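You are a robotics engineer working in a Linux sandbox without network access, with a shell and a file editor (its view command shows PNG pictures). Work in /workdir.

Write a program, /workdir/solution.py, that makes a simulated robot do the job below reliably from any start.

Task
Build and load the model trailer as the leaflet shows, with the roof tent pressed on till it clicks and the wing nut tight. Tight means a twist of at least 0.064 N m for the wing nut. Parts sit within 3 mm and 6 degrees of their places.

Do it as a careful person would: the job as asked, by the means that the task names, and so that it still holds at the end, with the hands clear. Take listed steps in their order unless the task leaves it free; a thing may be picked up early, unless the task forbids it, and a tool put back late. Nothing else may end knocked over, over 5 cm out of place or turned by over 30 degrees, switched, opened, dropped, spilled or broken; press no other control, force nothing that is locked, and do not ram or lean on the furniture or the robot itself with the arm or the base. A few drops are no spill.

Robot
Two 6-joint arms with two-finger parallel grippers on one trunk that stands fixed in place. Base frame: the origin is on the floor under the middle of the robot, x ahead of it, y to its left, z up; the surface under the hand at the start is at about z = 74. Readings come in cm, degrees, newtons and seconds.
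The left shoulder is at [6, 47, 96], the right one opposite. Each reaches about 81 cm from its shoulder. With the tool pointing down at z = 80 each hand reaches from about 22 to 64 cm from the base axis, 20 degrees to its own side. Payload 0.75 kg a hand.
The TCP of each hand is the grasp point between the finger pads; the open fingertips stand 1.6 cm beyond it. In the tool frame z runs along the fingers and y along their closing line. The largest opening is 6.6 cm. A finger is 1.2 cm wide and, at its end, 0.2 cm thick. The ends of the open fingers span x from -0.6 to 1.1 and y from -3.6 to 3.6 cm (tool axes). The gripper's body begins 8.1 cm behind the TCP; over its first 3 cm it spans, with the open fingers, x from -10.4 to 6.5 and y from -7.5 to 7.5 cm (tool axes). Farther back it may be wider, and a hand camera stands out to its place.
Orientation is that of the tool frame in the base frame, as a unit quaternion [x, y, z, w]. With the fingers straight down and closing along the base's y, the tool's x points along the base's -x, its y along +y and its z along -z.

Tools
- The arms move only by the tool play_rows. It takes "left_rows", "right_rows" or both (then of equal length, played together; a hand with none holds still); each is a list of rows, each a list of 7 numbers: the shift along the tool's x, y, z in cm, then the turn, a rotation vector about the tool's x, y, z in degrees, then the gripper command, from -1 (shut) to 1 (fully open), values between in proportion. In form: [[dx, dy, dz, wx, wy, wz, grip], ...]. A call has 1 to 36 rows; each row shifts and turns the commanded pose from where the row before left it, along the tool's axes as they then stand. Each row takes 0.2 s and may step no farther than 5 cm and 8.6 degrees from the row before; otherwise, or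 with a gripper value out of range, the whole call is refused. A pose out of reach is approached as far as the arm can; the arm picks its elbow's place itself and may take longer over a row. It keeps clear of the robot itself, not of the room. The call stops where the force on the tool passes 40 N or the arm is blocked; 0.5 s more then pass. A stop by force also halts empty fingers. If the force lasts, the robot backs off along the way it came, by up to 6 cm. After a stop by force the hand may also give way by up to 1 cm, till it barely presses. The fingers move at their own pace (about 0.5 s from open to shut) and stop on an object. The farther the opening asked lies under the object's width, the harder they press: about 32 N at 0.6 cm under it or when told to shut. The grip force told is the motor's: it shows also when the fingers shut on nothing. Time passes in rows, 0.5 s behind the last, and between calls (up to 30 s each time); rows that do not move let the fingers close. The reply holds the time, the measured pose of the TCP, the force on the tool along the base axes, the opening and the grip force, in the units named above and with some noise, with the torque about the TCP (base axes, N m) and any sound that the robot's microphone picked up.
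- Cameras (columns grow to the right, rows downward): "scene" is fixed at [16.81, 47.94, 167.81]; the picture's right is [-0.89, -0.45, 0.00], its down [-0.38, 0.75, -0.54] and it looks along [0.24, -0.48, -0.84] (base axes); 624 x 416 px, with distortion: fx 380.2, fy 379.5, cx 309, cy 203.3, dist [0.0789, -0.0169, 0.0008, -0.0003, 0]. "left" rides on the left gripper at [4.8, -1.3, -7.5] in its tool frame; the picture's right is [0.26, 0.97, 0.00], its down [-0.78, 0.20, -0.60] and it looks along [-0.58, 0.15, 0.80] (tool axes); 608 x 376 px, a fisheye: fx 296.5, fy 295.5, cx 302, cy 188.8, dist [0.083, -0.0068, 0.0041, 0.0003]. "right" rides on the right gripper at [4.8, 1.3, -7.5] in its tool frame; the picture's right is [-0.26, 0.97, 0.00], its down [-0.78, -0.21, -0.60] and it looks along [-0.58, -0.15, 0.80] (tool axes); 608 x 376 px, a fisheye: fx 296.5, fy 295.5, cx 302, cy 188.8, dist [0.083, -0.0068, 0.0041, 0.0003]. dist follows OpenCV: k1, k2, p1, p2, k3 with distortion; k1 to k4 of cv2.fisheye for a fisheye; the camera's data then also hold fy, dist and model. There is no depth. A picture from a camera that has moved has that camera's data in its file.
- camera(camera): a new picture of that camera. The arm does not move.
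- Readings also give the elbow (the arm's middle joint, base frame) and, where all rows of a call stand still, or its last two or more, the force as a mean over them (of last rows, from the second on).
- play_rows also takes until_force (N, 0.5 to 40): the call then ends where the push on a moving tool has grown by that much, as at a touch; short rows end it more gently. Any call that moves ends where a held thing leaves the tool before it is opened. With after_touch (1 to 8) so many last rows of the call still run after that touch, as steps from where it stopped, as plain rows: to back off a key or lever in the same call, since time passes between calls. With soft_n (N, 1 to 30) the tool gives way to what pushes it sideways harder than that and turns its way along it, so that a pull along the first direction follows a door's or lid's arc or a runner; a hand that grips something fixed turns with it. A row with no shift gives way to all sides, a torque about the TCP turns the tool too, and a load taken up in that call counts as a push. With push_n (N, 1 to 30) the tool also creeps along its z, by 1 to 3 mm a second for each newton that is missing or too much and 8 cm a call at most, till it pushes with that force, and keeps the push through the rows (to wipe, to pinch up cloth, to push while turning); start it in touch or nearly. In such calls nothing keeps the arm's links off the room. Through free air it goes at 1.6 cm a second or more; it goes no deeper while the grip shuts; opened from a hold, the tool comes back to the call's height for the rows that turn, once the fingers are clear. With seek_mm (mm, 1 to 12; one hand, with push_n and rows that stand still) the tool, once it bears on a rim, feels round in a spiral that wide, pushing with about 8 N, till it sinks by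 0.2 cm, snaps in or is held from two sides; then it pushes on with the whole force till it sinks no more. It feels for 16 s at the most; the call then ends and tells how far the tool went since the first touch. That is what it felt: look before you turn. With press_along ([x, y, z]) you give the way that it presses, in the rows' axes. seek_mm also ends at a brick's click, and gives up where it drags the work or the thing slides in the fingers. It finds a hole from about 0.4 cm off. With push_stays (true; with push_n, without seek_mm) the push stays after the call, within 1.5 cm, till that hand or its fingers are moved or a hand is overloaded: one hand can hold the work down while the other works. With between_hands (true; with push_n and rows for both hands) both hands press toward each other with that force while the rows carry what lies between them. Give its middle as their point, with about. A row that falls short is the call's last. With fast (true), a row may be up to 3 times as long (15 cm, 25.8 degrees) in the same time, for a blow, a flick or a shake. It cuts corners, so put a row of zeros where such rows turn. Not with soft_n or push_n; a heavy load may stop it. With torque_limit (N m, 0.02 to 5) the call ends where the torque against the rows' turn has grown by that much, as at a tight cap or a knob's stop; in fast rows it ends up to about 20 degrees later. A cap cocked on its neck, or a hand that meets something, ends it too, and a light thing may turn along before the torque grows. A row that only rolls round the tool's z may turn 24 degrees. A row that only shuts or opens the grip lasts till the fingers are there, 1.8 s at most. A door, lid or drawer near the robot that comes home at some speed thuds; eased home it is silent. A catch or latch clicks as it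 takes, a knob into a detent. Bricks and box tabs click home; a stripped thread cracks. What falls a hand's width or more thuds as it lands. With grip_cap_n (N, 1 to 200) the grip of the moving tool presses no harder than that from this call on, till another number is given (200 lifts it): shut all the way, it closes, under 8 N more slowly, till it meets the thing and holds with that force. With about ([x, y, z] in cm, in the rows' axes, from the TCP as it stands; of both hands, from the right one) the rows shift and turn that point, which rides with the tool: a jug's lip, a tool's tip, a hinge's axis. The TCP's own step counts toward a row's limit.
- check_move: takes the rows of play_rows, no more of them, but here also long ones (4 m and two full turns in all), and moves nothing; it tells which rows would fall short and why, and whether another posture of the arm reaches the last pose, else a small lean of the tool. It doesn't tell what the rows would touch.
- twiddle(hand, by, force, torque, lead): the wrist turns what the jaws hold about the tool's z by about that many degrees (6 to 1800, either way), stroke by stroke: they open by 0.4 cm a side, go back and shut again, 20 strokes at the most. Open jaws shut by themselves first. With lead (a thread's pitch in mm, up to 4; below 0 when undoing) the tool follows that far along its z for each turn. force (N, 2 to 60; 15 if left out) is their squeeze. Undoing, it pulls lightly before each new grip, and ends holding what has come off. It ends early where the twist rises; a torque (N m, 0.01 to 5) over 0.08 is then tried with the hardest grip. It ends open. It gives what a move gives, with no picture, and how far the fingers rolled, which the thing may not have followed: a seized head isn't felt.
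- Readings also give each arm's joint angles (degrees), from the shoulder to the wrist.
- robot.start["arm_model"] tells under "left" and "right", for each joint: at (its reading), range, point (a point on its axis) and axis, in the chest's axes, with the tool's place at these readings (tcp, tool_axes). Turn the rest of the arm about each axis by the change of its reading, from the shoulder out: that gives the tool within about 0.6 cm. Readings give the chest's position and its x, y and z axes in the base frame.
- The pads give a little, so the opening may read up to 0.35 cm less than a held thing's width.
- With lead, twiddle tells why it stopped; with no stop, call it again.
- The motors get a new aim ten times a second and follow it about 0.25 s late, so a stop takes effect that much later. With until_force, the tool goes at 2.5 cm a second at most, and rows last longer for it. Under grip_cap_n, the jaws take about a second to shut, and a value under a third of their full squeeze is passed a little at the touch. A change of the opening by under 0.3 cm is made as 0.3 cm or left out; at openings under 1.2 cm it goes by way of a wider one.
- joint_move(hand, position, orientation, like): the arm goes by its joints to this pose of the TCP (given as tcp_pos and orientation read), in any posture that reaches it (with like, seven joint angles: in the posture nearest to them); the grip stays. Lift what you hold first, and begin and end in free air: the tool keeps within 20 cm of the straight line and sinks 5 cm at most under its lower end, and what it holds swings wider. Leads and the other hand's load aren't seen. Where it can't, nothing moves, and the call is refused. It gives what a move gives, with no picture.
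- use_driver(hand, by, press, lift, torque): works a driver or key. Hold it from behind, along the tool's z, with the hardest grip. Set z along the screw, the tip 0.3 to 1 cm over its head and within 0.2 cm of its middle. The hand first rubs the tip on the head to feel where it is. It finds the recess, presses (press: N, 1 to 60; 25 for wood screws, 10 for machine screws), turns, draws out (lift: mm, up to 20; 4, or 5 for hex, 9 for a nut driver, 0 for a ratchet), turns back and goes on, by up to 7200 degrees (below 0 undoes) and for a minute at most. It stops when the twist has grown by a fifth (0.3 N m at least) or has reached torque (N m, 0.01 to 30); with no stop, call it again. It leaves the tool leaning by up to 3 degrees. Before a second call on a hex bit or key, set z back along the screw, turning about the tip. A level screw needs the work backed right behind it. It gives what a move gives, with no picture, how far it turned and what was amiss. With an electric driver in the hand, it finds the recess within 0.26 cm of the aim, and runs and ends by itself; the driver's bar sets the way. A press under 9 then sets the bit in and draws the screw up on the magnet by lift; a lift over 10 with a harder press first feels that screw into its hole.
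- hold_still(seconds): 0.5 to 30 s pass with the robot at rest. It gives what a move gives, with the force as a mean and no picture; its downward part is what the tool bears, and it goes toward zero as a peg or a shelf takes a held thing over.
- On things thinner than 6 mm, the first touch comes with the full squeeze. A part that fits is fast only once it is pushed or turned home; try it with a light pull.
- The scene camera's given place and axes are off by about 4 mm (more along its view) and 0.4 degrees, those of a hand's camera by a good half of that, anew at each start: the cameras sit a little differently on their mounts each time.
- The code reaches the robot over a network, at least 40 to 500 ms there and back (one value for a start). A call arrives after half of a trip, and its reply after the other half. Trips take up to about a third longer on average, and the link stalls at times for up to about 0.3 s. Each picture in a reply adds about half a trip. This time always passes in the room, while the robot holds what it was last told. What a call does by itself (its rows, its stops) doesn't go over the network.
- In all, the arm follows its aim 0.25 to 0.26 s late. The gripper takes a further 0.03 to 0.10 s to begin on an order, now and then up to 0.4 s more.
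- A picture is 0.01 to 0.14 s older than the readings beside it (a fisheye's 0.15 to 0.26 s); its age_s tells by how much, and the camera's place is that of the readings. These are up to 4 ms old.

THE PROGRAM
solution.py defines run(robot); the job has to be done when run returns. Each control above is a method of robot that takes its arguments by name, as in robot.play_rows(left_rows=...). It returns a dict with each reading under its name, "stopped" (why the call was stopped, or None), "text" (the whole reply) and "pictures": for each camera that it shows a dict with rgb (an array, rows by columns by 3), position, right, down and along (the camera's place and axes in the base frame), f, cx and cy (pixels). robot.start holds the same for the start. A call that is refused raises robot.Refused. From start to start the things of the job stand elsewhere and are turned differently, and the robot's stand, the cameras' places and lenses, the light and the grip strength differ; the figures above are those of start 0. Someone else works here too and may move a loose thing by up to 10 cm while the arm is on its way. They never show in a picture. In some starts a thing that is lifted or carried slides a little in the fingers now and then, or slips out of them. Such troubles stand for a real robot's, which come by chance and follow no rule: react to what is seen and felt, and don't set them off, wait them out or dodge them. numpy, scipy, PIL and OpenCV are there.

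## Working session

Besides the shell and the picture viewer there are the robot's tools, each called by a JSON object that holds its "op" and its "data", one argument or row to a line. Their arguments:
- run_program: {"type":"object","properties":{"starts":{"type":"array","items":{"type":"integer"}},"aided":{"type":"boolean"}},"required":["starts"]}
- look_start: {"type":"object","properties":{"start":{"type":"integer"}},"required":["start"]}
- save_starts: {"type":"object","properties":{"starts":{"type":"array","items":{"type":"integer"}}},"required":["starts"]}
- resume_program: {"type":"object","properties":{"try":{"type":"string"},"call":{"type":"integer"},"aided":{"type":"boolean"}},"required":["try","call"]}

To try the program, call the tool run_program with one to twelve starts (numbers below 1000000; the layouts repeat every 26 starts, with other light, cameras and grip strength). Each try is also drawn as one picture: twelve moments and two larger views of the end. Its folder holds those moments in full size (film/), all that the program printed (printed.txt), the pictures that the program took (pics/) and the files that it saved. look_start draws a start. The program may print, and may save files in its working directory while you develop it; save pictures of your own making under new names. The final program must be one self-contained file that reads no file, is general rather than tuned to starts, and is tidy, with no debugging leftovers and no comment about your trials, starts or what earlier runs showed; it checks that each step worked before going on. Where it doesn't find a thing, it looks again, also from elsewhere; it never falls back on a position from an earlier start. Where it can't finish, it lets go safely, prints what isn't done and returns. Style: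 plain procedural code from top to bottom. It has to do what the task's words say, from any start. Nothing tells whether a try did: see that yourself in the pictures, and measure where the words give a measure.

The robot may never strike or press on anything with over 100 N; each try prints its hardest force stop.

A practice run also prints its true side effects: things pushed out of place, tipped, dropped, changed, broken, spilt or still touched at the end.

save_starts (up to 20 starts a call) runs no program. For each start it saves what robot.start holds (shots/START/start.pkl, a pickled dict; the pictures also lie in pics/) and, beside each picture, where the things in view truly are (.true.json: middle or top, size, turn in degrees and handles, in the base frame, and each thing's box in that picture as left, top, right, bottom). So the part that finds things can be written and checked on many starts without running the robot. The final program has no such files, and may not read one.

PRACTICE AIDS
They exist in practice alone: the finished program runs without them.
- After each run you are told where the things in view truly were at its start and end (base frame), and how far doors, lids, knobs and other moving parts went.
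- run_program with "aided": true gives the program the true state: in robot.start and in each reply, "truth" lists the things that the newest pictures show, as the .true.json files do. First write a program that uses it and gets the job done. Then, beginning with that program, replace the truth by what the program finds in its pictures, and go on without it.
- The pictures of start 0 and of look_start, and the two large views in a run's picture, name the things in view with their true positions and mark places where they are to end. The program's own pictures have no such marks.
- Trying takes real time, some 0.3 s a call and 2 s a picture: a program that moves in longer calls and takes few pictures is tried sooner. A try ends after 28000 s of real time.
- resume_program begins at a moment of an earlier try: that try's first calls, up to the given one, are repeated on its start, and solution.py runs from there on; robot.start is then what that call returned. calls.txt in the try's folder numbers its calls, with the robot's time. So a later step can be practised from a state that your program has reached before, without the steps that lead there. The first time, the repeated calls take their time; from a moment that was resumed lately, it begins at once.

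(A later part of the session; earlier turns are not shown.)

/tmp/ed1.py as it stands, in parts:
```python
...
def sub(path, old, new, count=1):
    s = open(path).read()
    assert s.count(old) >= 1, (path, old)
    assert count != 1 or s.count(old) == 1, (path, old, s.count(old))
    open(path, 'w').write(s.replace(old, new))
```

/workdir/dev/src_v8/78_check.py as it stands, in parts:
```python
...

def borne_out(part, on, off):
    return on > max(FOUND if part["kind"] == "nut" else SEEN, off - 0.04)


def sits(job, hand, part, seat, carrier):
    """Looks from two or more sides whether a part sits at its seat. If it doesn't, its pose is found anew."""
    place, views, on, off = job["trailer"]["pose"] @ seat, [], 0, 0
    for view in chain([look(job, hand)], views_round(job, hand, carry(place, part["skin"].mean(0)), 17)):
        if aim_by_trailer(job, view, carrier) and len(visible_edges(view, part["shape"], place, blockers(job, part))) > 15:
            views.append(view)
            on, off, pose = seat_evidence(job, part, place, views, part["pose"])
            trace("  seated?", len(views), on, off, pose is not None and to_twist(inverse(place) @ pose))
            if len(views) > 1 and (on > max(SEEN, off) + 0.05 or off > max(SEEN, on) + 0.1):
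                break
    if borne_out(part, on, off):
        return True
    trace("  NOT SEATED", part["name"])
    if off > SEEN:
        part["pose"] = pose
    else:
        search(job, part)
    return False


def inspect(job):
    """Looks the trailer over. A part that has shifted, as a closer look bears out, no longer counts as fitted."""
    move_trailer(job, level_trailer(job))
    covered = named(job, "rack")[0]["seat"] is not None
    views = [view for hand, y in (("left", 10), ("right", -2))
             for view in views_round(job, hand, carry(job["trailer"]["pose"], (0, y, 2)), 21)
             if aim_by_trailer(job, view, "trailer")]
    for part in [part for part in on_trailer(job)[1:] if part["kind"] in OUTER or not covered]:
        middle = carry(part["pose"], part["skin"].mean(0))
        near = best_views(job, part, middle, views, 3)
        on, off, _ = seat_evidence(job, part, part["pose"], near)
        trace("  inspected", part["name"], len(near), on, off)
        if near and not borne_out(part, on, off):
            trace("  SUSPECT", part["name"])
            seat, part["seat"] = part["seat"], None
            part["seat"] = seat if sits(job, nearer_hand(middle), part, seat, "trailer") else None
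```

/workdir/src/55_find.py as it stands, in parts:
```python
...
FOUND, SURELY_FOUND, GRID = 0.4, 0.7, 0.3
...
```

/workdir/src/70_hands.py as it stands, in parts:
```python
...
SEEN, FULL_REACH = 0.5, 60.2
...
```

View /workdir/v/a.png

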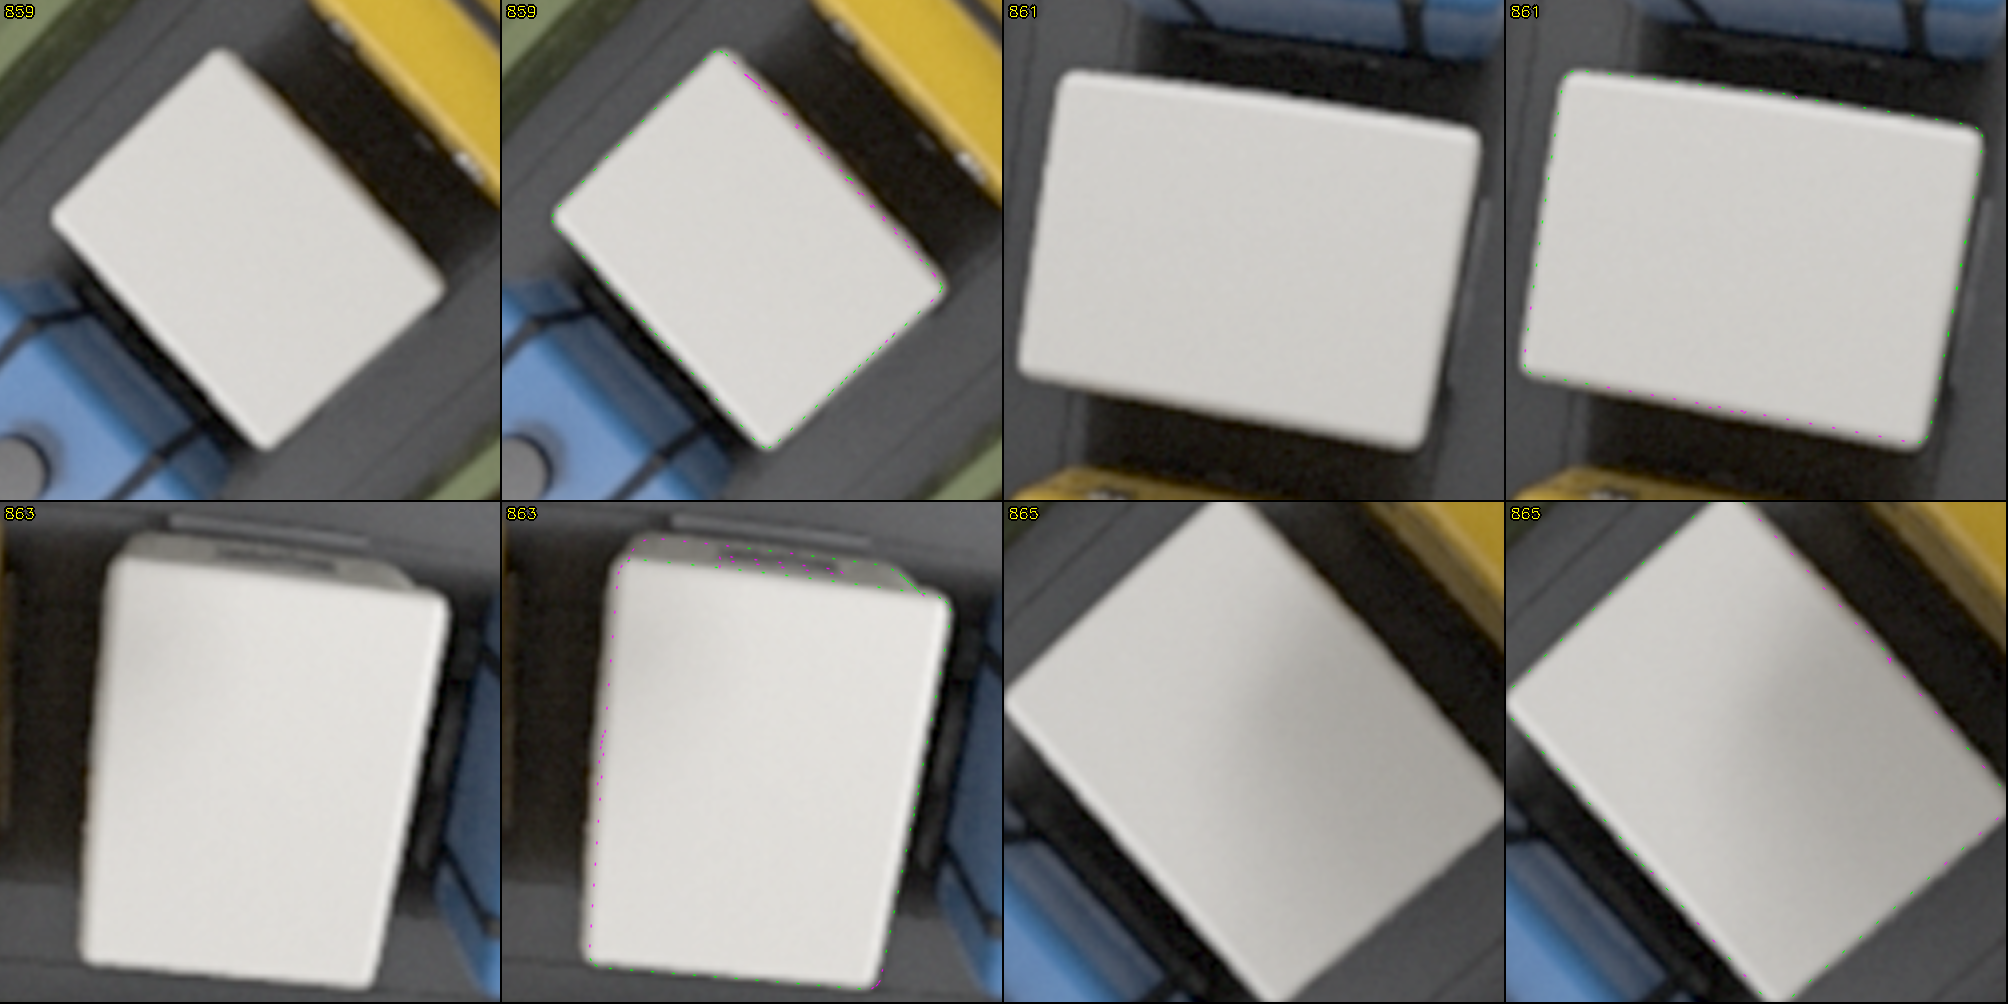

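```bash
cd /workdir; cat > /tmp/e3.py <<'EOF'
exec(open('/tmp/ed1.py').read())
C='/workdir/src/78_check.py'
sub(C,'''def borne_out(part, on, off):
    return on > max(FOUND if part["kind"] == "nut" else SEEN, off - 0.04)
''','''def borne_out(part, on, off, margin):
    return on > max(FOUND if part["kind"] == "nut" else SEEN, off - margin)
''')
sub(C,'if borne_out(part, on, off):','if borne_out(part, on, off, 0.04):')
sub(C,'not borne_out(part, on, off):','not borne_out(part, on, off, 0.12):')
EOF
python3 /tmp/e3.py; cat build.py; cat src/10_geometry.py src/20_shapes.py; sed -n 135,170p src/25_models.py
```

```text
"""build.py [final] [extra files...]: joins src/ into solution.py"""
import glob, re, sys
final = 'final' in sys.argv
text = ''.join(open(f).read().rstrip() + '\n\n\n' for f in sorted(glob.glob('/workdir/src/*.py')))
if final:
    text = ''.join(l for l in text.splitlines(True) if not re.match(r'\s*(trace|checkpoint|shown)\(', l)).rstrip() + '\n'
else:
    text += ''.join(open(f).read() + '\n\n' for f in sys.argv[1:]) + open('/workdir/dev/tail.py').read()
compile(text, 'solution.py', 'exec')
open('/workdir/solution.py', 'w').write(text)
print(len(text.splitlines()), 'lines')
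from itertools import chain, product

import cv2
import numpy as np
from scipy.optimize import least_squares
from scipy.spatial import ConvexHull, KDTree
from scipy.spatial.transform import Rotation

# ---------------------------------------------------------------------------------------------
# Frames and cameras. Lengths are in cm, angles in degrees, frames are 4 x 4 matrices.
# ---------------------------------------------------------------------------------------------


def frame(position=(0, 0, 0), rotation=None):
    m = np.eye(4)
    m[:3, 3] = position
    if rotation is not None:
        m[:3, :3] = rotation
    return m


def turn(axis, angle):
    """The frame turned about the x (0), y (1) or z (2) axis."""
    c, s = np.cos(np.radians(angle)), np.sin(np.radians(angle))
    i, j = (axis + 1) % 3, (axis + 2) % 3
    m = np.eye(4)
    m[i, i], m[i, j], m[j, i], m[j, j] = c, -s, s, c
    return m


def flat(x, y, z, yaw=0.0):
    return frame((x, y, z)) @ turn(2, yaw)


def raised(m, height):
    return frame((0, 0, height)) @ m


def backed(m, distance):
    return m @ frame((0, 0, -distance))


def inverse(m):
    return frame(-m[:3, :3].T @ m[:3, 3], m[:3, :3].T)


def carry(m, points):
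    return np.asarray(points, float) @ m[:3, :3].T + m[:3, 3]


def from_twist(d):
    return frame(d[:3], Rotation.from_rotvec(np.radians(d[3:])).as_matrix())


def to_twist(m):
    return np.r_[m[:3, 3], np.degrees(Rotation.from_matrix(m[:3, :3]).as_rotvec())]


def gap(a, b):
    """Distance and angle between two frames."""
    d = to_twist(inverse(a) @ b)
    return np.linalg.norm(d[:3]), np.linalg.norm(d[3:])


def blend(a, b, share):
    return a @ from_twist(share * to_twist(inverse(a) @ b))


def yaw_of(m):
    return np.degrees(np.arctan2(m[1, 0] - m[0, 1], m[0, 0] + m[1, 1]))


def tilt_of(m):
    return np.degrees(np.arccos(np.clip(m[2, 2], -1, 1)))


def unit(v):
    v = np.asarray(v, float)
    return v / (np.linalg.norm(v, axis=-1, keepdims=True) + 1e-12)


def skew(v):
    return np.cross(np.eye(3), v)


def adjoint(m):
    """Turns a small twist given in the frame m into the same motion in m's parent frame."""
    r = m[:3, :3]
    return np.block([[r, np.radians(skew(m[:3, 3]) @ r)], [np.zeros((3, 3)), r]])


def spread(*sigmas):
    return np.diag(np.square(np.array(sigmas, float)))


def to_pixels(lens, p):
    """Pixels of points given in the camera's frame."""
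    k = lens["dist"]
    if lens["model"] == "fisheye":
        r = np.hypot(p[..., 0], p[..., 1]) + 1e-9
        t = np.arctan2(r, p[..., 2])
        s = t * (1 + t**2 * (k[0] + t**2 * (k[1] + t**2 * (k[2] + t**2 * k[3])))) / r
        x, y = p[..., 0] * s, p[..., 1] * s
    else:
        depth = np.maximum(p[..., 2], 1e-3)
        a, b = np.clip(p[..., 0] / depth, -1.3, 1.3), np.clip(p[..., 1] / depth, -1.3, 1.3)
        r2 = a * a + b * b
        s = 1 + r2 * (k[0] + r2 * (k[1] + r2 * k[4]))
        x = a * s + 2 * k[2] * a * b + k[3] * (r2 + 2 * a * a)
        y = b * s + 2 * k[3] * a * b + k[2] * (r2 + 2 * b * b)
    return np.stack([lens["f"] * x + lens["cx"], lens["fy"] * y + lens["cy"]], -1)


def to_rays(lens, pixels):
    """Unit directions, in the camera's frame, of pixels."""
    pixels = np.asarray(pixels, float)
    x, y = (pixels[..., 0] - lens["cx"]) / lens["f"], (pixels[..., 1] - lens["cy"]) / lens["fy"]
    fisheye = lens["model"] == "fisheye"
    k = lens["dist"][:4] if fisheye else (*lens["dist"][:2], lens["dist"][4], 0)
    d = np.hypot(x, y) + 1e-9
    t = d
    for _ in range(12):
        t = d / (1 + t**2 * (k[0] + t**2 * (k[1] + t**2 * (k[2] + t**2 * k[3]))))
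    t = t if fisheye else np.arctan(t)
    return np.stack([x / d * np.sin(t), y / d * np.sin(t), np.cos(t)], -1)


# ---------------------------------------------------------------------------------------------
# Shapes: each is a set of convex solids and painted outlines, with points along its edges.
# ---------------------------------------------------------------------------------------------


def block(x0, x1, y0, y1, z0, z1, r=0.0):
    """Corners of a box whose edges are rounded by r."""
    low, high = np.minimum([x0, y0, z0], [x1, y1, z1]) + r, np.maximum([x0, y0, z0], [x1, y1, z1]) - r
    signs = np.array([(i, j, k) for i in (-1, 1) for j in (-1, 1) for k in (-1, 1)])
    bulge = unit([(1, 0, 0), (0, 1, 0), (0, 0, 1), (1, 1, 0), (1, 0, 1), (0, 1, 1)]) if r else np.zeros((1, 3))
    return np.concatenate([np.where(s > 0, high, low) + r * s * bulge for s in signs])


def slab(half_x, half_y, z0, z1, r=0.0):
    return block(-half_x, half_x, -half_y, half_y, z0, z1, r)


def ring(x, y, z, radius, n=16):
    a = np.arange(n) * 2 * np.pi / n
    return np.c_[x + radius * np.cos(a), y + radius * np.sin(a), np.full(n, z)]


def lathe(x, y, profile, n=16):
    """A solid of revolution from (radius, height) pairs."""
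    return np.concatenate([ring(x, y, z, radius, n) for radius, z in profile])


def peg(x, y, z, length, radius=0.25):
    return lathe(x, y, [(radius, z), (radius, z + 0.65 * length), (0.3 * radius, z + length)], 10)


def strut(a, b, width, z0, z1):
    side = unit([a[1] - b[1], b[0] - a[0]]) * width / 2
    return np.array([(*(np.array(p) + s * side), z) for p in (a, b) for s in (-1, 1) for z in (z0, z1)])


def circle_mark(x, y, z, radius, n=12):
    points = ring(x, y, z, radius / np.cos(np.pi / n) ** 0.67, n)
    return np.vstack([points, points[:1]]), (0, 0, 1)


def strap_marks(x, width, half_y, z0, z1):
    """Both borders of a strap that runs up one side of a body, over its top and down again."""
    marks = []
    for at in (x - width / 2, x + width / 2):
        marks.append((np.array([(at, -half_y, z1), (at, half_y, z1)]), (0, 0, 1)))
        marks += [(np.array([(at, s * half_y, z0), (at, s * half_y, z1)]), (0, s, 0)) for s in (-1, 1)]
    return marks


def make_shape(solids, marks=(), screens=(), spacing=0.3):
    """Screens are solids that hide what lies behind them but whose own edges aren't followed."""
    planes, edges, base = [], [], 0
    for index, points in enumerate([*solids, *screens]):
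        hull = ConvexHull(points)
        planes.append(np.unique(hull.equations.round(5), axis=0))
        if index >= len(solids):
            continue
        for i, (corners, others) in enumerate(zip(hull.simplices, hull.neighbors)):
            for k, j in enumerate(others):
                n1, n2 = hull.equations[i, :3], hull.equations[j, :3]
                if j > i and n1 @ n2 < 0.9998:
                    edges.append((*(base + np.delete(corners, k)), *n1, *n2, n1 @ n2 < 0.62))
        base += len(points)
    for points, normal in marks:
        edges += [(base + i, base + i + 1, *normal, *normal, True) for i in range(len(points) - 1)]
        base += len(points)
    corners = np.concatenate([*solids, *(points for points, _ in marks)])
    edges = np.array(edges, float)
    ends = edges[:, :2].astype(int)
    lengths = np.linalg.norm(corners[ends[:, 1]] - corners[ends[:, 0]], axis=1)
    counts = np.maximum(1, np.round(lengths / spacing)).astype(int)
    which = np.repeat(np.arange(len(edges)), counts)
    share = np.concatenate([(np.arange(n) + 0.5) / n for n in counts])[:, None]
    a, b = corners[ends[which, 0]], corners[ends[which, 1]]
    bodies = [*solids, *screens]
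    middles = np.array([(points.min(0) + points.max(0)) / 2 for points in bodies])
    radii = np.array([np.linalg.norm(points - middle, axis=1).max() for points, middle in zip(bodies, middles)])
    return {"points": a + share * (b - a), "steps": (b - a) / counts[which, None], "sharp": edges[which, 8] > 0,
            "normals": edges[which, 2:8].reshape(-1, 2, 3), "planes": planes, "solids": bodies,
            "middles": middles, "radii": radii}


def joined(members):
    """One shape out of several, each given with its pose."""
    whole = {"planes": [planes @ inverse(pose) for shape, pose in members for planes in shape["planes"]],
             "solids": [carry(pose, solid) for shape, pose in members for solid in shape["solids"]]}
    for key in ("points", "middles"):
        whole[key] = np.concatenate([carry(pose, shape[key]) for shape, pose in members])
    for key in ("steps", "normals"):
        whole[key] = np.concatenate([shape[key] @ pose[:3, :3].T for shape, pose in members])
    for key in ("sharp", "radii"):
        whole[key] = np.concatenate([shape[key] for shape, _ in members])
    return whole
    radius, side, top, shoulder = 2.83, 2.55, 2.22, 0.32
    tyre = lathe(0, 0, [(side, 0), (radius, shoulder), (radius, top - shoulder), (side, top)], 32)
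    marks = [circle_mark(0, 0, top, 1.46, 24), circle_mark(0, 0, top, 0.28)]
    return [tyre], marks + [(points * (1, 1, 0), (0, 0, -1)) for points, _ in marks], []


def nut_model():
    radius, top, tip, half, ear = 0.63, 1.0, 1.51, 0.17, 1.66
    wing = ((0.6, 0.15), (tip, 0.7), (tip, ear), (1.02, ear), (0.6, top))
    solids = [lathe(0, 0, [(radius, 0), (radius, top)])]
    solids += [np.array([(s * x, t * half, z) for x, z in wing for t in SIDES]) for s in SIDES]
    return solids, [circle_mark(0, 0, top, 0.25)], []


def finger_model(side):
    """The lines of a finger that the hand's camera sees; in the tool's frame, the gripper shut."""
    def pad(x, z):
        return x, side * (0.17 - 0.099 * z), z

    face = np.array([pad(1.86, -3.3), pad(0.92, 1.66), pad(-0.09, 1.67), pad(-2.28, -4.39)])
    slot = np.array([pad(1.12, -4.43), pad(0.27, -0.12), pad(-1.57, -5.2)])
    screws = [np.array([pad(x, z) for x, z, _ in circle_mark(at, -6.17, 0, 0.1, 8)[0]]) for at in (1.26, 0.06)]
    back = np.array([(0.9, side * 0.26, 1.58), (1.51, side * 1.54, -1.44)])
    return [], [(line, (0, -side, 0)) for line in (face, slot, *screws)] + [(back, (1, 0, 0))], []


def finger_solids(side):
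    def pad(x, z, depth=0.0):
        return x, side * (0.17 - 0.1 * z + depth), z

    wedge = [pad(0.92, 1.66), pad(-0.09, 1.66), pad(2.1, -4.4), pad(-2.55, -5.1),
             pad(0.9, 1.6, 0.2), pad(-0.09, 1.6, 0.2), pad(1.95, -3.4, 1.9), pad(-2.2, -4.6, 2.0)]
    bulge = [(x, side * y, z) for x, z, _ in ring(1.75, -4.9, 0, 1.1, 10) for y in (0.6, 2.75)]
    return [np.array(wedge), np.array(bulge), block(-2.3, 2.0, side * 0.7, side * 2.8, -7.2, -4.6)]
```

```bash
cd /workdir; cat src/30_vision.py src/50_sight.py
```

```text
# ---------------------------------------------------------------------------------------------
# Fitting a shape to the edges in a picture.
# ---------------------------------------------------------------------------------------------


def make_view(picture, camera):
    """A picture with its gradients; camera is where it was taken from."""
    tone = np.sqrt((picture["rgb"].astype(np.float32) + 4) / 259)
    tone = cv2.GaussianBlur(tone, (0, 0), 0.6)
    gx, gy = cv2.Scharr(tone, -1, 1, 0) / 32, cv2.Scharr(tone, -1, 0, 1) / 32
    noise = float(np.percentile(np.sqrt((gx * gx + gy * gy).sum(2)), 30))
    return {"lens": picture, "camera": camera, "gx": gx, "gy": gy, "floor": max(0.005, 2.2 * noise), "hand": [],
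            "counted": np.ones(gx.shape[:2], np.uint8)}


def in_picture(view, pixels, border=3):
    rows, columns = view["lens"]["rgb"].shape[:2]
    return ((pixels > border) & (pixels < np.array([columns, rows]) - 1 - border)).all(-1)


def hidden(points, eye, blockers):
    """Which points can't be seen from eye. Blockers are (shape, pose, margin)."""
    out, ranges = np.zeros(len(points), bool), np.linalg.norm(points - eye, axis=1)[:, None]
    rays = (points - eye) / ranges
    for shape, pose, margin in blockers:
        middles = carry(pose, shape["middles"]) - eye
        along, radii = rays @ middles.T, shape["radii"] + abs(margin)
        grazed = ((middles**2).sum(1) - along**2 < radii**2) & (along < ranges + radii) & (along > -radii)
        start = (eye - pose[:3, 3]) @ pose[:3, :3]
        for k in np.flatnonzero(grazed.any(0)):
            near, planes = np.flatnonzero(grazed[:, k] & ~out), shape["planes"][k]
            rate = planes[:, :3] @ ((points[near] - eye) @ pose[:3, :3]).T
            rate[np.abs(rate) < 1e-9] = 1e-9
            t = (margin - planes[:, 3] - planes[:, :3] @ start)[:, None] / rate
            out[near] = np.where(rate < 0, t, 0).max(0, initial=0) < np.where(rate > 0, t, 1).min(0, initial=1)
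    return out


def visible_edges(view, shape, pose, others=(), border=3):
    """Indices of the shape's edge points that show in the view."""
    eye = carry(inverse(pose), view["camera"][:3, 3])
    facing = np.einsum("nij,nj->ni", shape["normals"], unit(eye - shape["points"]))
    shown = np.where(shape["sharp"], facing.max(1) > 0.05, facing[:, 0] * facing[:, 1] < 0)
    local = carry(inverse(view["camera"]) @ pose, shape["points"])
    index = np.flatnonzero(shown & (local[:, 2] > 0.5) & in_picture(view, to_pixels(view["lens"], local), border))
    blockers = [(shape, pose, -0.02), *view["hand"], *others]
    return index[~hidden(carry(pose, shape["points"][index]), view["camera"][:3, 3], blockers)]


def project_edges(view, shape, pose, index):
    """Pixels, edge normals and weights of edge points, and how the pixels move with the pose."""
    seen = inverse(view["camera"]) @ pose
    points = shape["points"][index]
    local = carry(seen, points)
    pixels = to_pixels(view["lens"], local)
    slide = np.stack([to_pixels(view["lens"], local + 1e-3 * seen[:3, k]) - pixels for k in range(3)], -1) / 1e-3
    along = np.einsum("nij,nj->ni", slide, shape["steps"][index])
    weights = np.minimum(1, np.linalg.norm(along, axis=1) / 4)
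    motion = np.concatenate([slide, np.radians(np.cross(points[:, None], slide))], 2)
    return pixels, unit(along[:, ::-1] * [-1, 1]), weights, motion


def edge_peaks(view, pixels, normals, reach):
    """Offsets along each normal at which the picture has a like-running edge, and their clearness."""
    offsets = np.arange(-reach, reach + 0.1, 0.5)
    tangents = normals[:, ::-1] * [1, -1]
    gx = gy = 0
    for side in (-1.2, 0, 1.2):
        at = (pixels + side * tangents)[:, None] + offsets[:, None] * normals[:, None]
        at = at.astype(np.float32)
        gx = gx + cv2.remap(view["gx"], at, None, cv2.INTER_CUBIC) / 3
        gy = gy + cv2.remap(view["gy"], at, None, cv2.INTER_CUBIC) / 3
    nx, ny = normals[:, 0, None, None], normals[:, 1, None, None]
    across, along = np.linalg.norm(gx * nx + gy * ny, axis=2), np.linalg.norm(gx * ny - gy * nx, axis=2)
    before, here, after = across[:, :-2], across[:, 1:-1], across[:, 2:]
    clear = np.clip((here - 0.6 * view["floor"]) / (2 * view["floor"]), 0, 1)
    clear *= (here >= before) & (here > after) & (along[:, 1:-1] < 0.5 * here)
    shift = 0.25 * (before - after) / np.minimum(before - 2 * here + after, -1e-9)
    return offsets[1:-1] + np.clip(shift, -0.25, 0.25), clear


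def pull_to_peaks(places, clear, at, width):
    """For each edge point, the nearby peak that it is drawn to and how surely it belongs there."""
    pull = clear * np.exp(-0.5 * ((places - at[:, None]) / width) ** 2)
    total = pull.sum(1)
    return (pull * places).sum(1) / (total + 1e-9), total / (total + 0.15)


def best_guess(score, count, rounds):
    """Searches the unit normal space for the highest score(samples, round)."""
    random = np.random.default_rng(0)
    samples = random.normal(size=(count, 6)) * np.linspace(0, 1.3, count)[:, None] ** 0.5
    for step in range(rounds):
        order = np.argsort(-score(samples, step))
        elite = samples[order[:count // 25]]
        fresh = elite[np.arange(count - len(elite)) % len(elite)]
        fresh = fresh + random.multivariate_normal(np.zeros(6), 0.2 * np.cov(elite.T) + 1e-5 * np.eye(6), len(fresh))
        samples = np.vstack([elite, fresh])
    return samples[0]


def edge_maps(view):
    """For each of eight edge directions, every pixel's distance from such an edge in eighths of a pixel."""
    if "maps" not in view:
        pick = (view["gx"] ** 2 + view["gy"] ** 2).argmax(2)[..., None]
        gx, gy = (np.take_along_axis(view[key], pick, 2)[..., 0] for key in ("gx", "gy"))
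        scale = 100 / view["floor"]
        edges = cv2.Canny((gx * scale).astype(np.int16), (gy * scale).astype(np.int16), 70, 130, L2gradient=True)
        edges, angle = edges * view["counted"] > 0, np.arctan2(gy, gx)
        masks = [~(edges & (np.abs(np.cos(angle - k * np.pi / 8)) > 0.95)) for k in range(8)]
        view["maps"] = np.array([cv2.convertScaleAbs(cv2.distanceTransform(mask.astype(np.uint8), cv2.DIST_L2, 3), alpha=8)
                                 for mask in masks])
    return view["maps"]


def nearness(view, pixels, normals, motion, moves, width):
    """For each move of a shape, how near each of its edge points then comes to a like-running edge."""
    maps, moves, motion = edge_maps(view), moves.astype(np.float32), motion.astype(np.float32)
    x, y = ((moves @ motion[:, k].T + (pixels[:, k] + 0.5).astype(np.float32)).astype(np.int32) for k in (0, 1))
    channel = np.round(np.arctan2(normals[:, 1], normals[:, 0]) * 8 / np.pi).astype(np.int32) % 8
    distance = maps.take((y + channel * maps.shape[1]) * maps.shape[2] + x, mode="clip") / np.float32(8 * width)
    return 1 / (1 + distance * distance)


def search_pose(view, shape, pose, doubt, others=()):
    """The pose within doubt (a covariance in the shape's frame) that best meets the picture's edges."""
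    index = visible_edges(view, shape, pose, others)
    if len(index) < 10:
        return pose
    index = index[np.random.default_rng(0).permutation(len(index))[:260]]
    pixels, normals, weights, motion = project_edges(view, shape, pose, index)
    root = np.linalg.cholesky(doubt + 1e-10 * np.eye(6))
    motion = motion @ root
    widths = np.geomspace(np.clip(np.sqrt((motion**2).sum(2).mean()) / 3, 1.5, 5), 1.0, 7)

    def score(samples, step):
        near = nearness(view, pixels, normals, motion, samples, widths[step])
        return near @ weights / weights.sum() - 0.004 * (samples**2).sum(1)

    return pose @ from_twist(root @ best_guess(score, 1250, len(widths)))


def refine_pose(view, shape, pose, guess, doubt, others=()):
    """Settles the pose on the nearest edges. Gives it with the share and number of edge points that
    found an edge, and the information (inverse covariance) that the picture holds about it."""
    prior = np.linalg.inv(doubt + 1e-10 * np.eye(6))
    fit = {"pose": pose, "match": 0.0, "count": 0.0, "edges": 0.0, "info": np.zeros((6, 6))}
    for widths in ((2.0, 1.6, 1.3, 1.0), (1.0, 0.8, 0.7, 0.7, 0.7)):
        index = visible_edges(view, shape, pose, others)
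        if len(index) < 6:
            break
        pixels, normals, weights, motion = project_edges(view, shape, pose, index)
        weights = weights * np.maximum(1e-3, view["counted"][tuple(pixels.round().astype(int).T[::-1])])
        rows = np.einsum("ni,nij->nj", normals, motion)
        places, clear = edge_peaks(view, pixels, normals, 6)
        strayed, move = to_twist(inverse(guess) @ pose), np.zeros(6)
        for width in widths:
            target, sure = pull_to_peaks(places, clear, rows @ move, width)
            weighted = rows.T * (weights * sure / (1.6 * width) ** 2)
            move = np.linalg.solve(weighted @ rows + prior, weighted @ target - prior @ strayed)
        pose = pose @ from_twist(move)
        hit = ((np.abs(places - (rows @ move)[:, None]) < 1.0) * np.minimum(1, 3 * clear)).max(1)
        fit = {"pose": pose, "match": hit @ weights / weights.sum(), "count": hit @ weights, "edges": weights.sum(),
               "info": weighted @ rows}
    return fit


def fit_pose(view, shape, guess, doubt, others=()):
    """The best of a fit from the guess itself and one from a search around it."""
    fits = [refine_pose(view, shape, pose, guess, doubt, others)
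            for pose in (guess, search_pose(view, shape, guess, doubt, others))]
    prior = np.linalg.inv(doubt + 1e-10 * np.eye(6))
    for fit in fits:
        strayed = to_twist(inverse(guess) @ fit["pose"])
        fit["strayed"] = float(np.sqrt(strayed @ prior @ strayed))
        fit["doubt"] = np.linalg.inv(fit["info"] + prior)
    return max(fits, key=lambda fit: fit["match"] - 0.003 * fit["strayed"] ** 2)


# ---------------------------------------------------------------------------------------------
# Looking: pictures from the hands, and the errors of the cameras and joints.
# ---------------------------------------------------------------------------------------------


def camera_frame(picture):
    axes = np.array([picture["right"], picture["down"], picture["along"]]).T
    return frame(picture["position"], Rotation.from_matrix(axes).as_matrix())


def seen_from(pose, origin, doubt):
    """A doubt given in the frame origin, as a doubt in the frame pose."""
    m = adjoint(inverse(pose) @ origin)
    return m @ doubt @ m.T


def measure_mount(job, hand, picture):
    """Where the camera truly sits on the tool, from how the open fingers show in its picture."""
    arm = job["arms"][hand]
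    told = inverse(arm_pose(hand, arm["read"])) @ camera_frame(picture)
    marks = [(line + (0, side * arm["width"] / 2, 0), normal) for side in SIDES for line, normal in finger_model(side)[1]]
    screens = [block(0, 0.1, 0, 0.1, -30, -29)]
    doubt = seen_from(np.eye(4), told, spread(0.17, 0.17, 0.3, 0.17, 0.17, 0.17))
    fit = fit_pose(make_view(picture, told), make_shape([], marks, screens, 0.1), np.eye(4), doubt)
    return inverse(fit["pose"]) @ told if fit["match"] > 0.5 else told


def finger_blockers(job, tool, width, margin):
    return [(job["gripper"]["fingers"][side], tool @ frame((0, side * width / 2, 0)), margin) for side in SIDES]


def holder_blockers(job, hand):
    tool = tool_pose(job, hand)
    return [(job["gripper"]["housing"], tool, 0), *finger_blockers(job, tool, job["arms"][hand]["width"], 0.3)]


def aim_view(job, view):
    """Sets a hand view's camera and fingers by the present calibration."""
    arm = job["arms"][view["by"]]
    view["tool"] = arm_pose(view["by"], view["read"] + arm["offsets"])
    view["camera"] = view["tool"] @ arm["mount"]
    view["hand"] = finger_blockers(job, view["tool"], view["width"], 0.1)
    return view


def take_view(job, hand):
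    arm = job["arms"][hand]
    picture = job["robot"].camera(camera=hand)["pictures"][hand]
    view = aim_view(job, {**make_view(picture, None), "by": hand, "read": arm["read"], "width": arm["width"]})
    view["hand"] += holder_blockers(job, other_hand(hand)) if job["arms"][other_hand(hand)]["load"] else []
    return view


def look_pose(job, hand, point, distance, yaw, lean=0.0, toward=0.0, lowest=0.0):
    """An easy pose near the wished one from which the point shows between the fingertips, or None."""
    mount = job["arms"][hand]["mount"]
    ahead = mount[:3, 3] + unit((-0.38, -0.08 * mount[1, 3], 1)) * distance
    wish = pointing(yaw, lean, toward)
    turns = np.array([pointing(yaw + more, tilt, bearing) for more in (0, -30, 30, -60, 60)
                      for tilt in range(0, 56, 5) for bearing in range(0, 360, 30)])
    poses = frame(point) @ turns @ frame(-ahead)
    change = np.arccos(np.clip((np.einsum("nij,ij->n", turns, wish) - 2) / 2, -1, 1))
    costs = np.where(poses[:, 2, 3] > lowest, strain(hand, poses) + 2 * change, np.inf)
    space, fingers = height_map(job), finger_points(job, WIDE_OPEN)
    for k in np.argsort(costs)[:60]:
        if costs[k] < np.inf and clearance(job, space, raised(poses[k], -2), fingers) == 3:
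            return poses[k]
    return None


def find_board(picture, height):
    """The board's rough pose, from where the scene picture shows wood with plain table round it."""
    cell, corner = 0.5, np.array([0, -80])
    x, y = np.meshgrid(corner[0] + cell * np.arange(220), corner[1] + cell * np.arange(320), indexing="ij")
    local = carry(inverse(camera_frame(picture)), np.stack([x, y, np.full(x.shape, height)], -1))
    ground = cv2.remap(picture["rgb"], to_pixels(picture, local).astype(np.float32), None, cv2.INTER_LINEAR) + 4.0
    warmth, light = np.log(ground[..., 0] / ground[..., 2]), ground.max(2)
    lit = light > 0.45 * np.percentile(light, 95)
    table, wood = np.percentile(warmth[lit], (20, 95))
    evidence = (np.clip((2 * warmth - table - wood) / (0.5 * (wood - table)), -1, 1) * lit).astype(np.float32)
    best = (-np.inf, None)
    u, v = np.meshgrid(*[cell * np.arange(-100, 101)] * 2, indexing="ij")
    for yaw in np.arange(-40, 40.1, 2):
        c, s = np.cos(np.radians(yaw)), np.sin(np.radians(yaw))
        beyond = np.maximum(np.abs(c * u + s * v) - BOARD_HALF[0], np.abs(c * v - s * u) - BOARD_HALF[1])
        pattern = np.select([beyond < -3, beyond < 0, beyond < 3], [0.3, 1, -1], 0).astype(np.float32)
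        scores = cv2.filter2D(evidence, -1, pattern, borderType=cv2.BORDER_CONSTANT)
        at = np.unravel_index(scores.argmax(), scores.shape)
        if scores[at] > best[0]:
            best = (scores[at], flat(x[at], y[at], height, yaw))
    return best[1]


def calibrate(job, sightings):
    """Finds the joint offsets and the poses of the board and trailer that agree best with all sightings."""
    def poses_of(values):
        return {"board": flat(*values[12:16]), "trailer": flat(*values[16:18], values[14] + DECK_HEIGHT, values[18])}

    def misfit(values):
        poses, out = poses_of(values), [values[:12] / np.tile((1, 1, 1, 3, 3, 3), 2), (values[12:] - first[12:]) / 10]
        for view, name, seen, weight in sightings:
            offsets = values[6:12] if view["by"] == "right" else values[:6]
            camera = arm_pose(view["by"], view["read"] + offsets) @ job["arms"][view["by"]]["mount"]
            miss = weight @ to_twist(inverse(camera @ seen) @ poses[name])
            out.append(miss / (1 + miss @ miss / 40) ** 0.25)
        return np.concatenate([*out, [(values[14] - TABLE_HEIGHT - BOARD_THICK) / 0.3]])

    board, trailer = job["board"]["pose"], job["trailer"]["pose"]
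    first = np.r_[(*(job["arms"][hand]["offsets"] for hand in HANDS),
                   board[:3, 3], yaw_of(board), trailer[:2, 3], yaw_of(trailer))]
    values = least_squares(misfit, first, max_nfev=12).x
    job["arms"]["left"]["offsets"], job["arms"]["right"]["offsets"] = values[:6], values[6:12]
    for name, pose in poses_of(values).items():
        job[name]["pose"] = pose


def wrist_doubt(view, pose, shift, angle):
    """The doubt about a thing's pose that comes from the arm which holds the camera."""
    return seen_from(pose, view["tool"] @ frame((0, 0, -HAND_LENGTH / 2)), spread(*[shift] * 3, *[angle] * 3))


def sighting(view, name, fit):
    """A thing's pose as the camera saw it, with the weight that this deserves."""
    noise = np.linalg.inv(fit["info"] / 6 + 1e-4 * np.eye(6)) + wrist_doubt(view, fit["pose"], 0.07, 0.12)
    return view, name, inverse(view["camera"]) @ fit["pose"], np.linalg.cholesky(np.linalg.inv(noise)).T


def blockers(job, *without):
    """The known things that may hide something."""
    return [(thing["shape"], thing["pose"], 0.1) for thing in job["things"]
            if thing["pose"] is not None and not any(thing is other for other in without)]
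```

```bash
cd /workdir; python3 build.py final; cat > dev/lint.py <<'EOF'
import ast,re,collections
src=open('/workdir/solution.py').read();tree=ast.parse(src)
uses=collections.Counter(n.id for n in ast.walk(tree) if isinstance(n,ast.Name) and isinstance(n.ctx,ast.Load))
tops=[]
for n in tree.body:
    if isinstance(n,ast.FunctionDef): tops.append(n.name)
    elif isinstance(n,ast.Assign): tops+=[m.id for t in n.targets for m in ast.walk(t) if isinstance(m,ast.Name)]
    elif isinstance(n,(ast.Import,ast.ImportFrom)): tops+=[a.asname or a.name for a in n.names]
print('unused top',[t for t in tops if not uses[t]]);print('dups',[t for t,c in collections.Counter(tops).items() if c>1])
import builtins
for f in tree.body:
    if isinstance(f,ast.FunctionDef):
        st={n.id for n in ast.walk(f) if isinstance(n,ast.Name) and isinstance(n.ctx,ast.Store)}|{a.arg for g in ast.walk(f) if isinstance(g,ast.arguments) for a in g.args+g.kwonlyargs+[x for x in (g.vararg,g.kwarg) if x]}|{g.name for g in ast.walk(f) if isinstance(g,ast.FunctionDef) and g is not f}|{g.name for g in ast.walk(f) if isinstance(g,ast.ExceptHandler)}
        ld={n.id for n in ast.walk(f) if isinstance(n,ast.Name) and isinstance(n.ctx,ast.Load)}
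        un=st-ld-{'_'};un and print('unused in',f.name,un)
        ud=ld-st-set(tops)-set(dir(builtins));ud and print('UNDEFINED in',f.name,ud)
        sh=st&set(tops);sh and print('shadow in',f.name,sh)
L=src.splitlines();print('long',collections.Counter(min(len(l)//5*5,150) for l in L if len(l)>120))
print([ (i+1,len(l)) for i,l in enumerate(L) if len(l)>130])
EOF
python3 dev/lint.py; python3 build.py
```

```text
2657 lines
unused top ['to_rays']
dups []
shadow in pocket {'play'}
shadow in cooler_model {'grip'}
shadow in hidden {'blockers'}
shadow in visible_edges {'blockers'}
shadow in play {'grip'}
unused in table_grid {'job'}
shadow in cramping {'play'}
shadow in handover {'run'}
shadow in plan_move {'play'}
shadow in roomy_opening {'play'}
shadow in let_go {'play'}
unused in post_witness {'cost'}
shadow in post_witness {'roll'}
unused in reach_costs {'row'}
shadow in draw_trailer {'grip'}
long Counter({120: 26, 125: 12, 130: 4, 135: 3})
[(1417, 132), (1424, 137), (1636, 136), (1967, 133), (2079, 132), (2087, 136), (2518, 132)]
2842 lines
```

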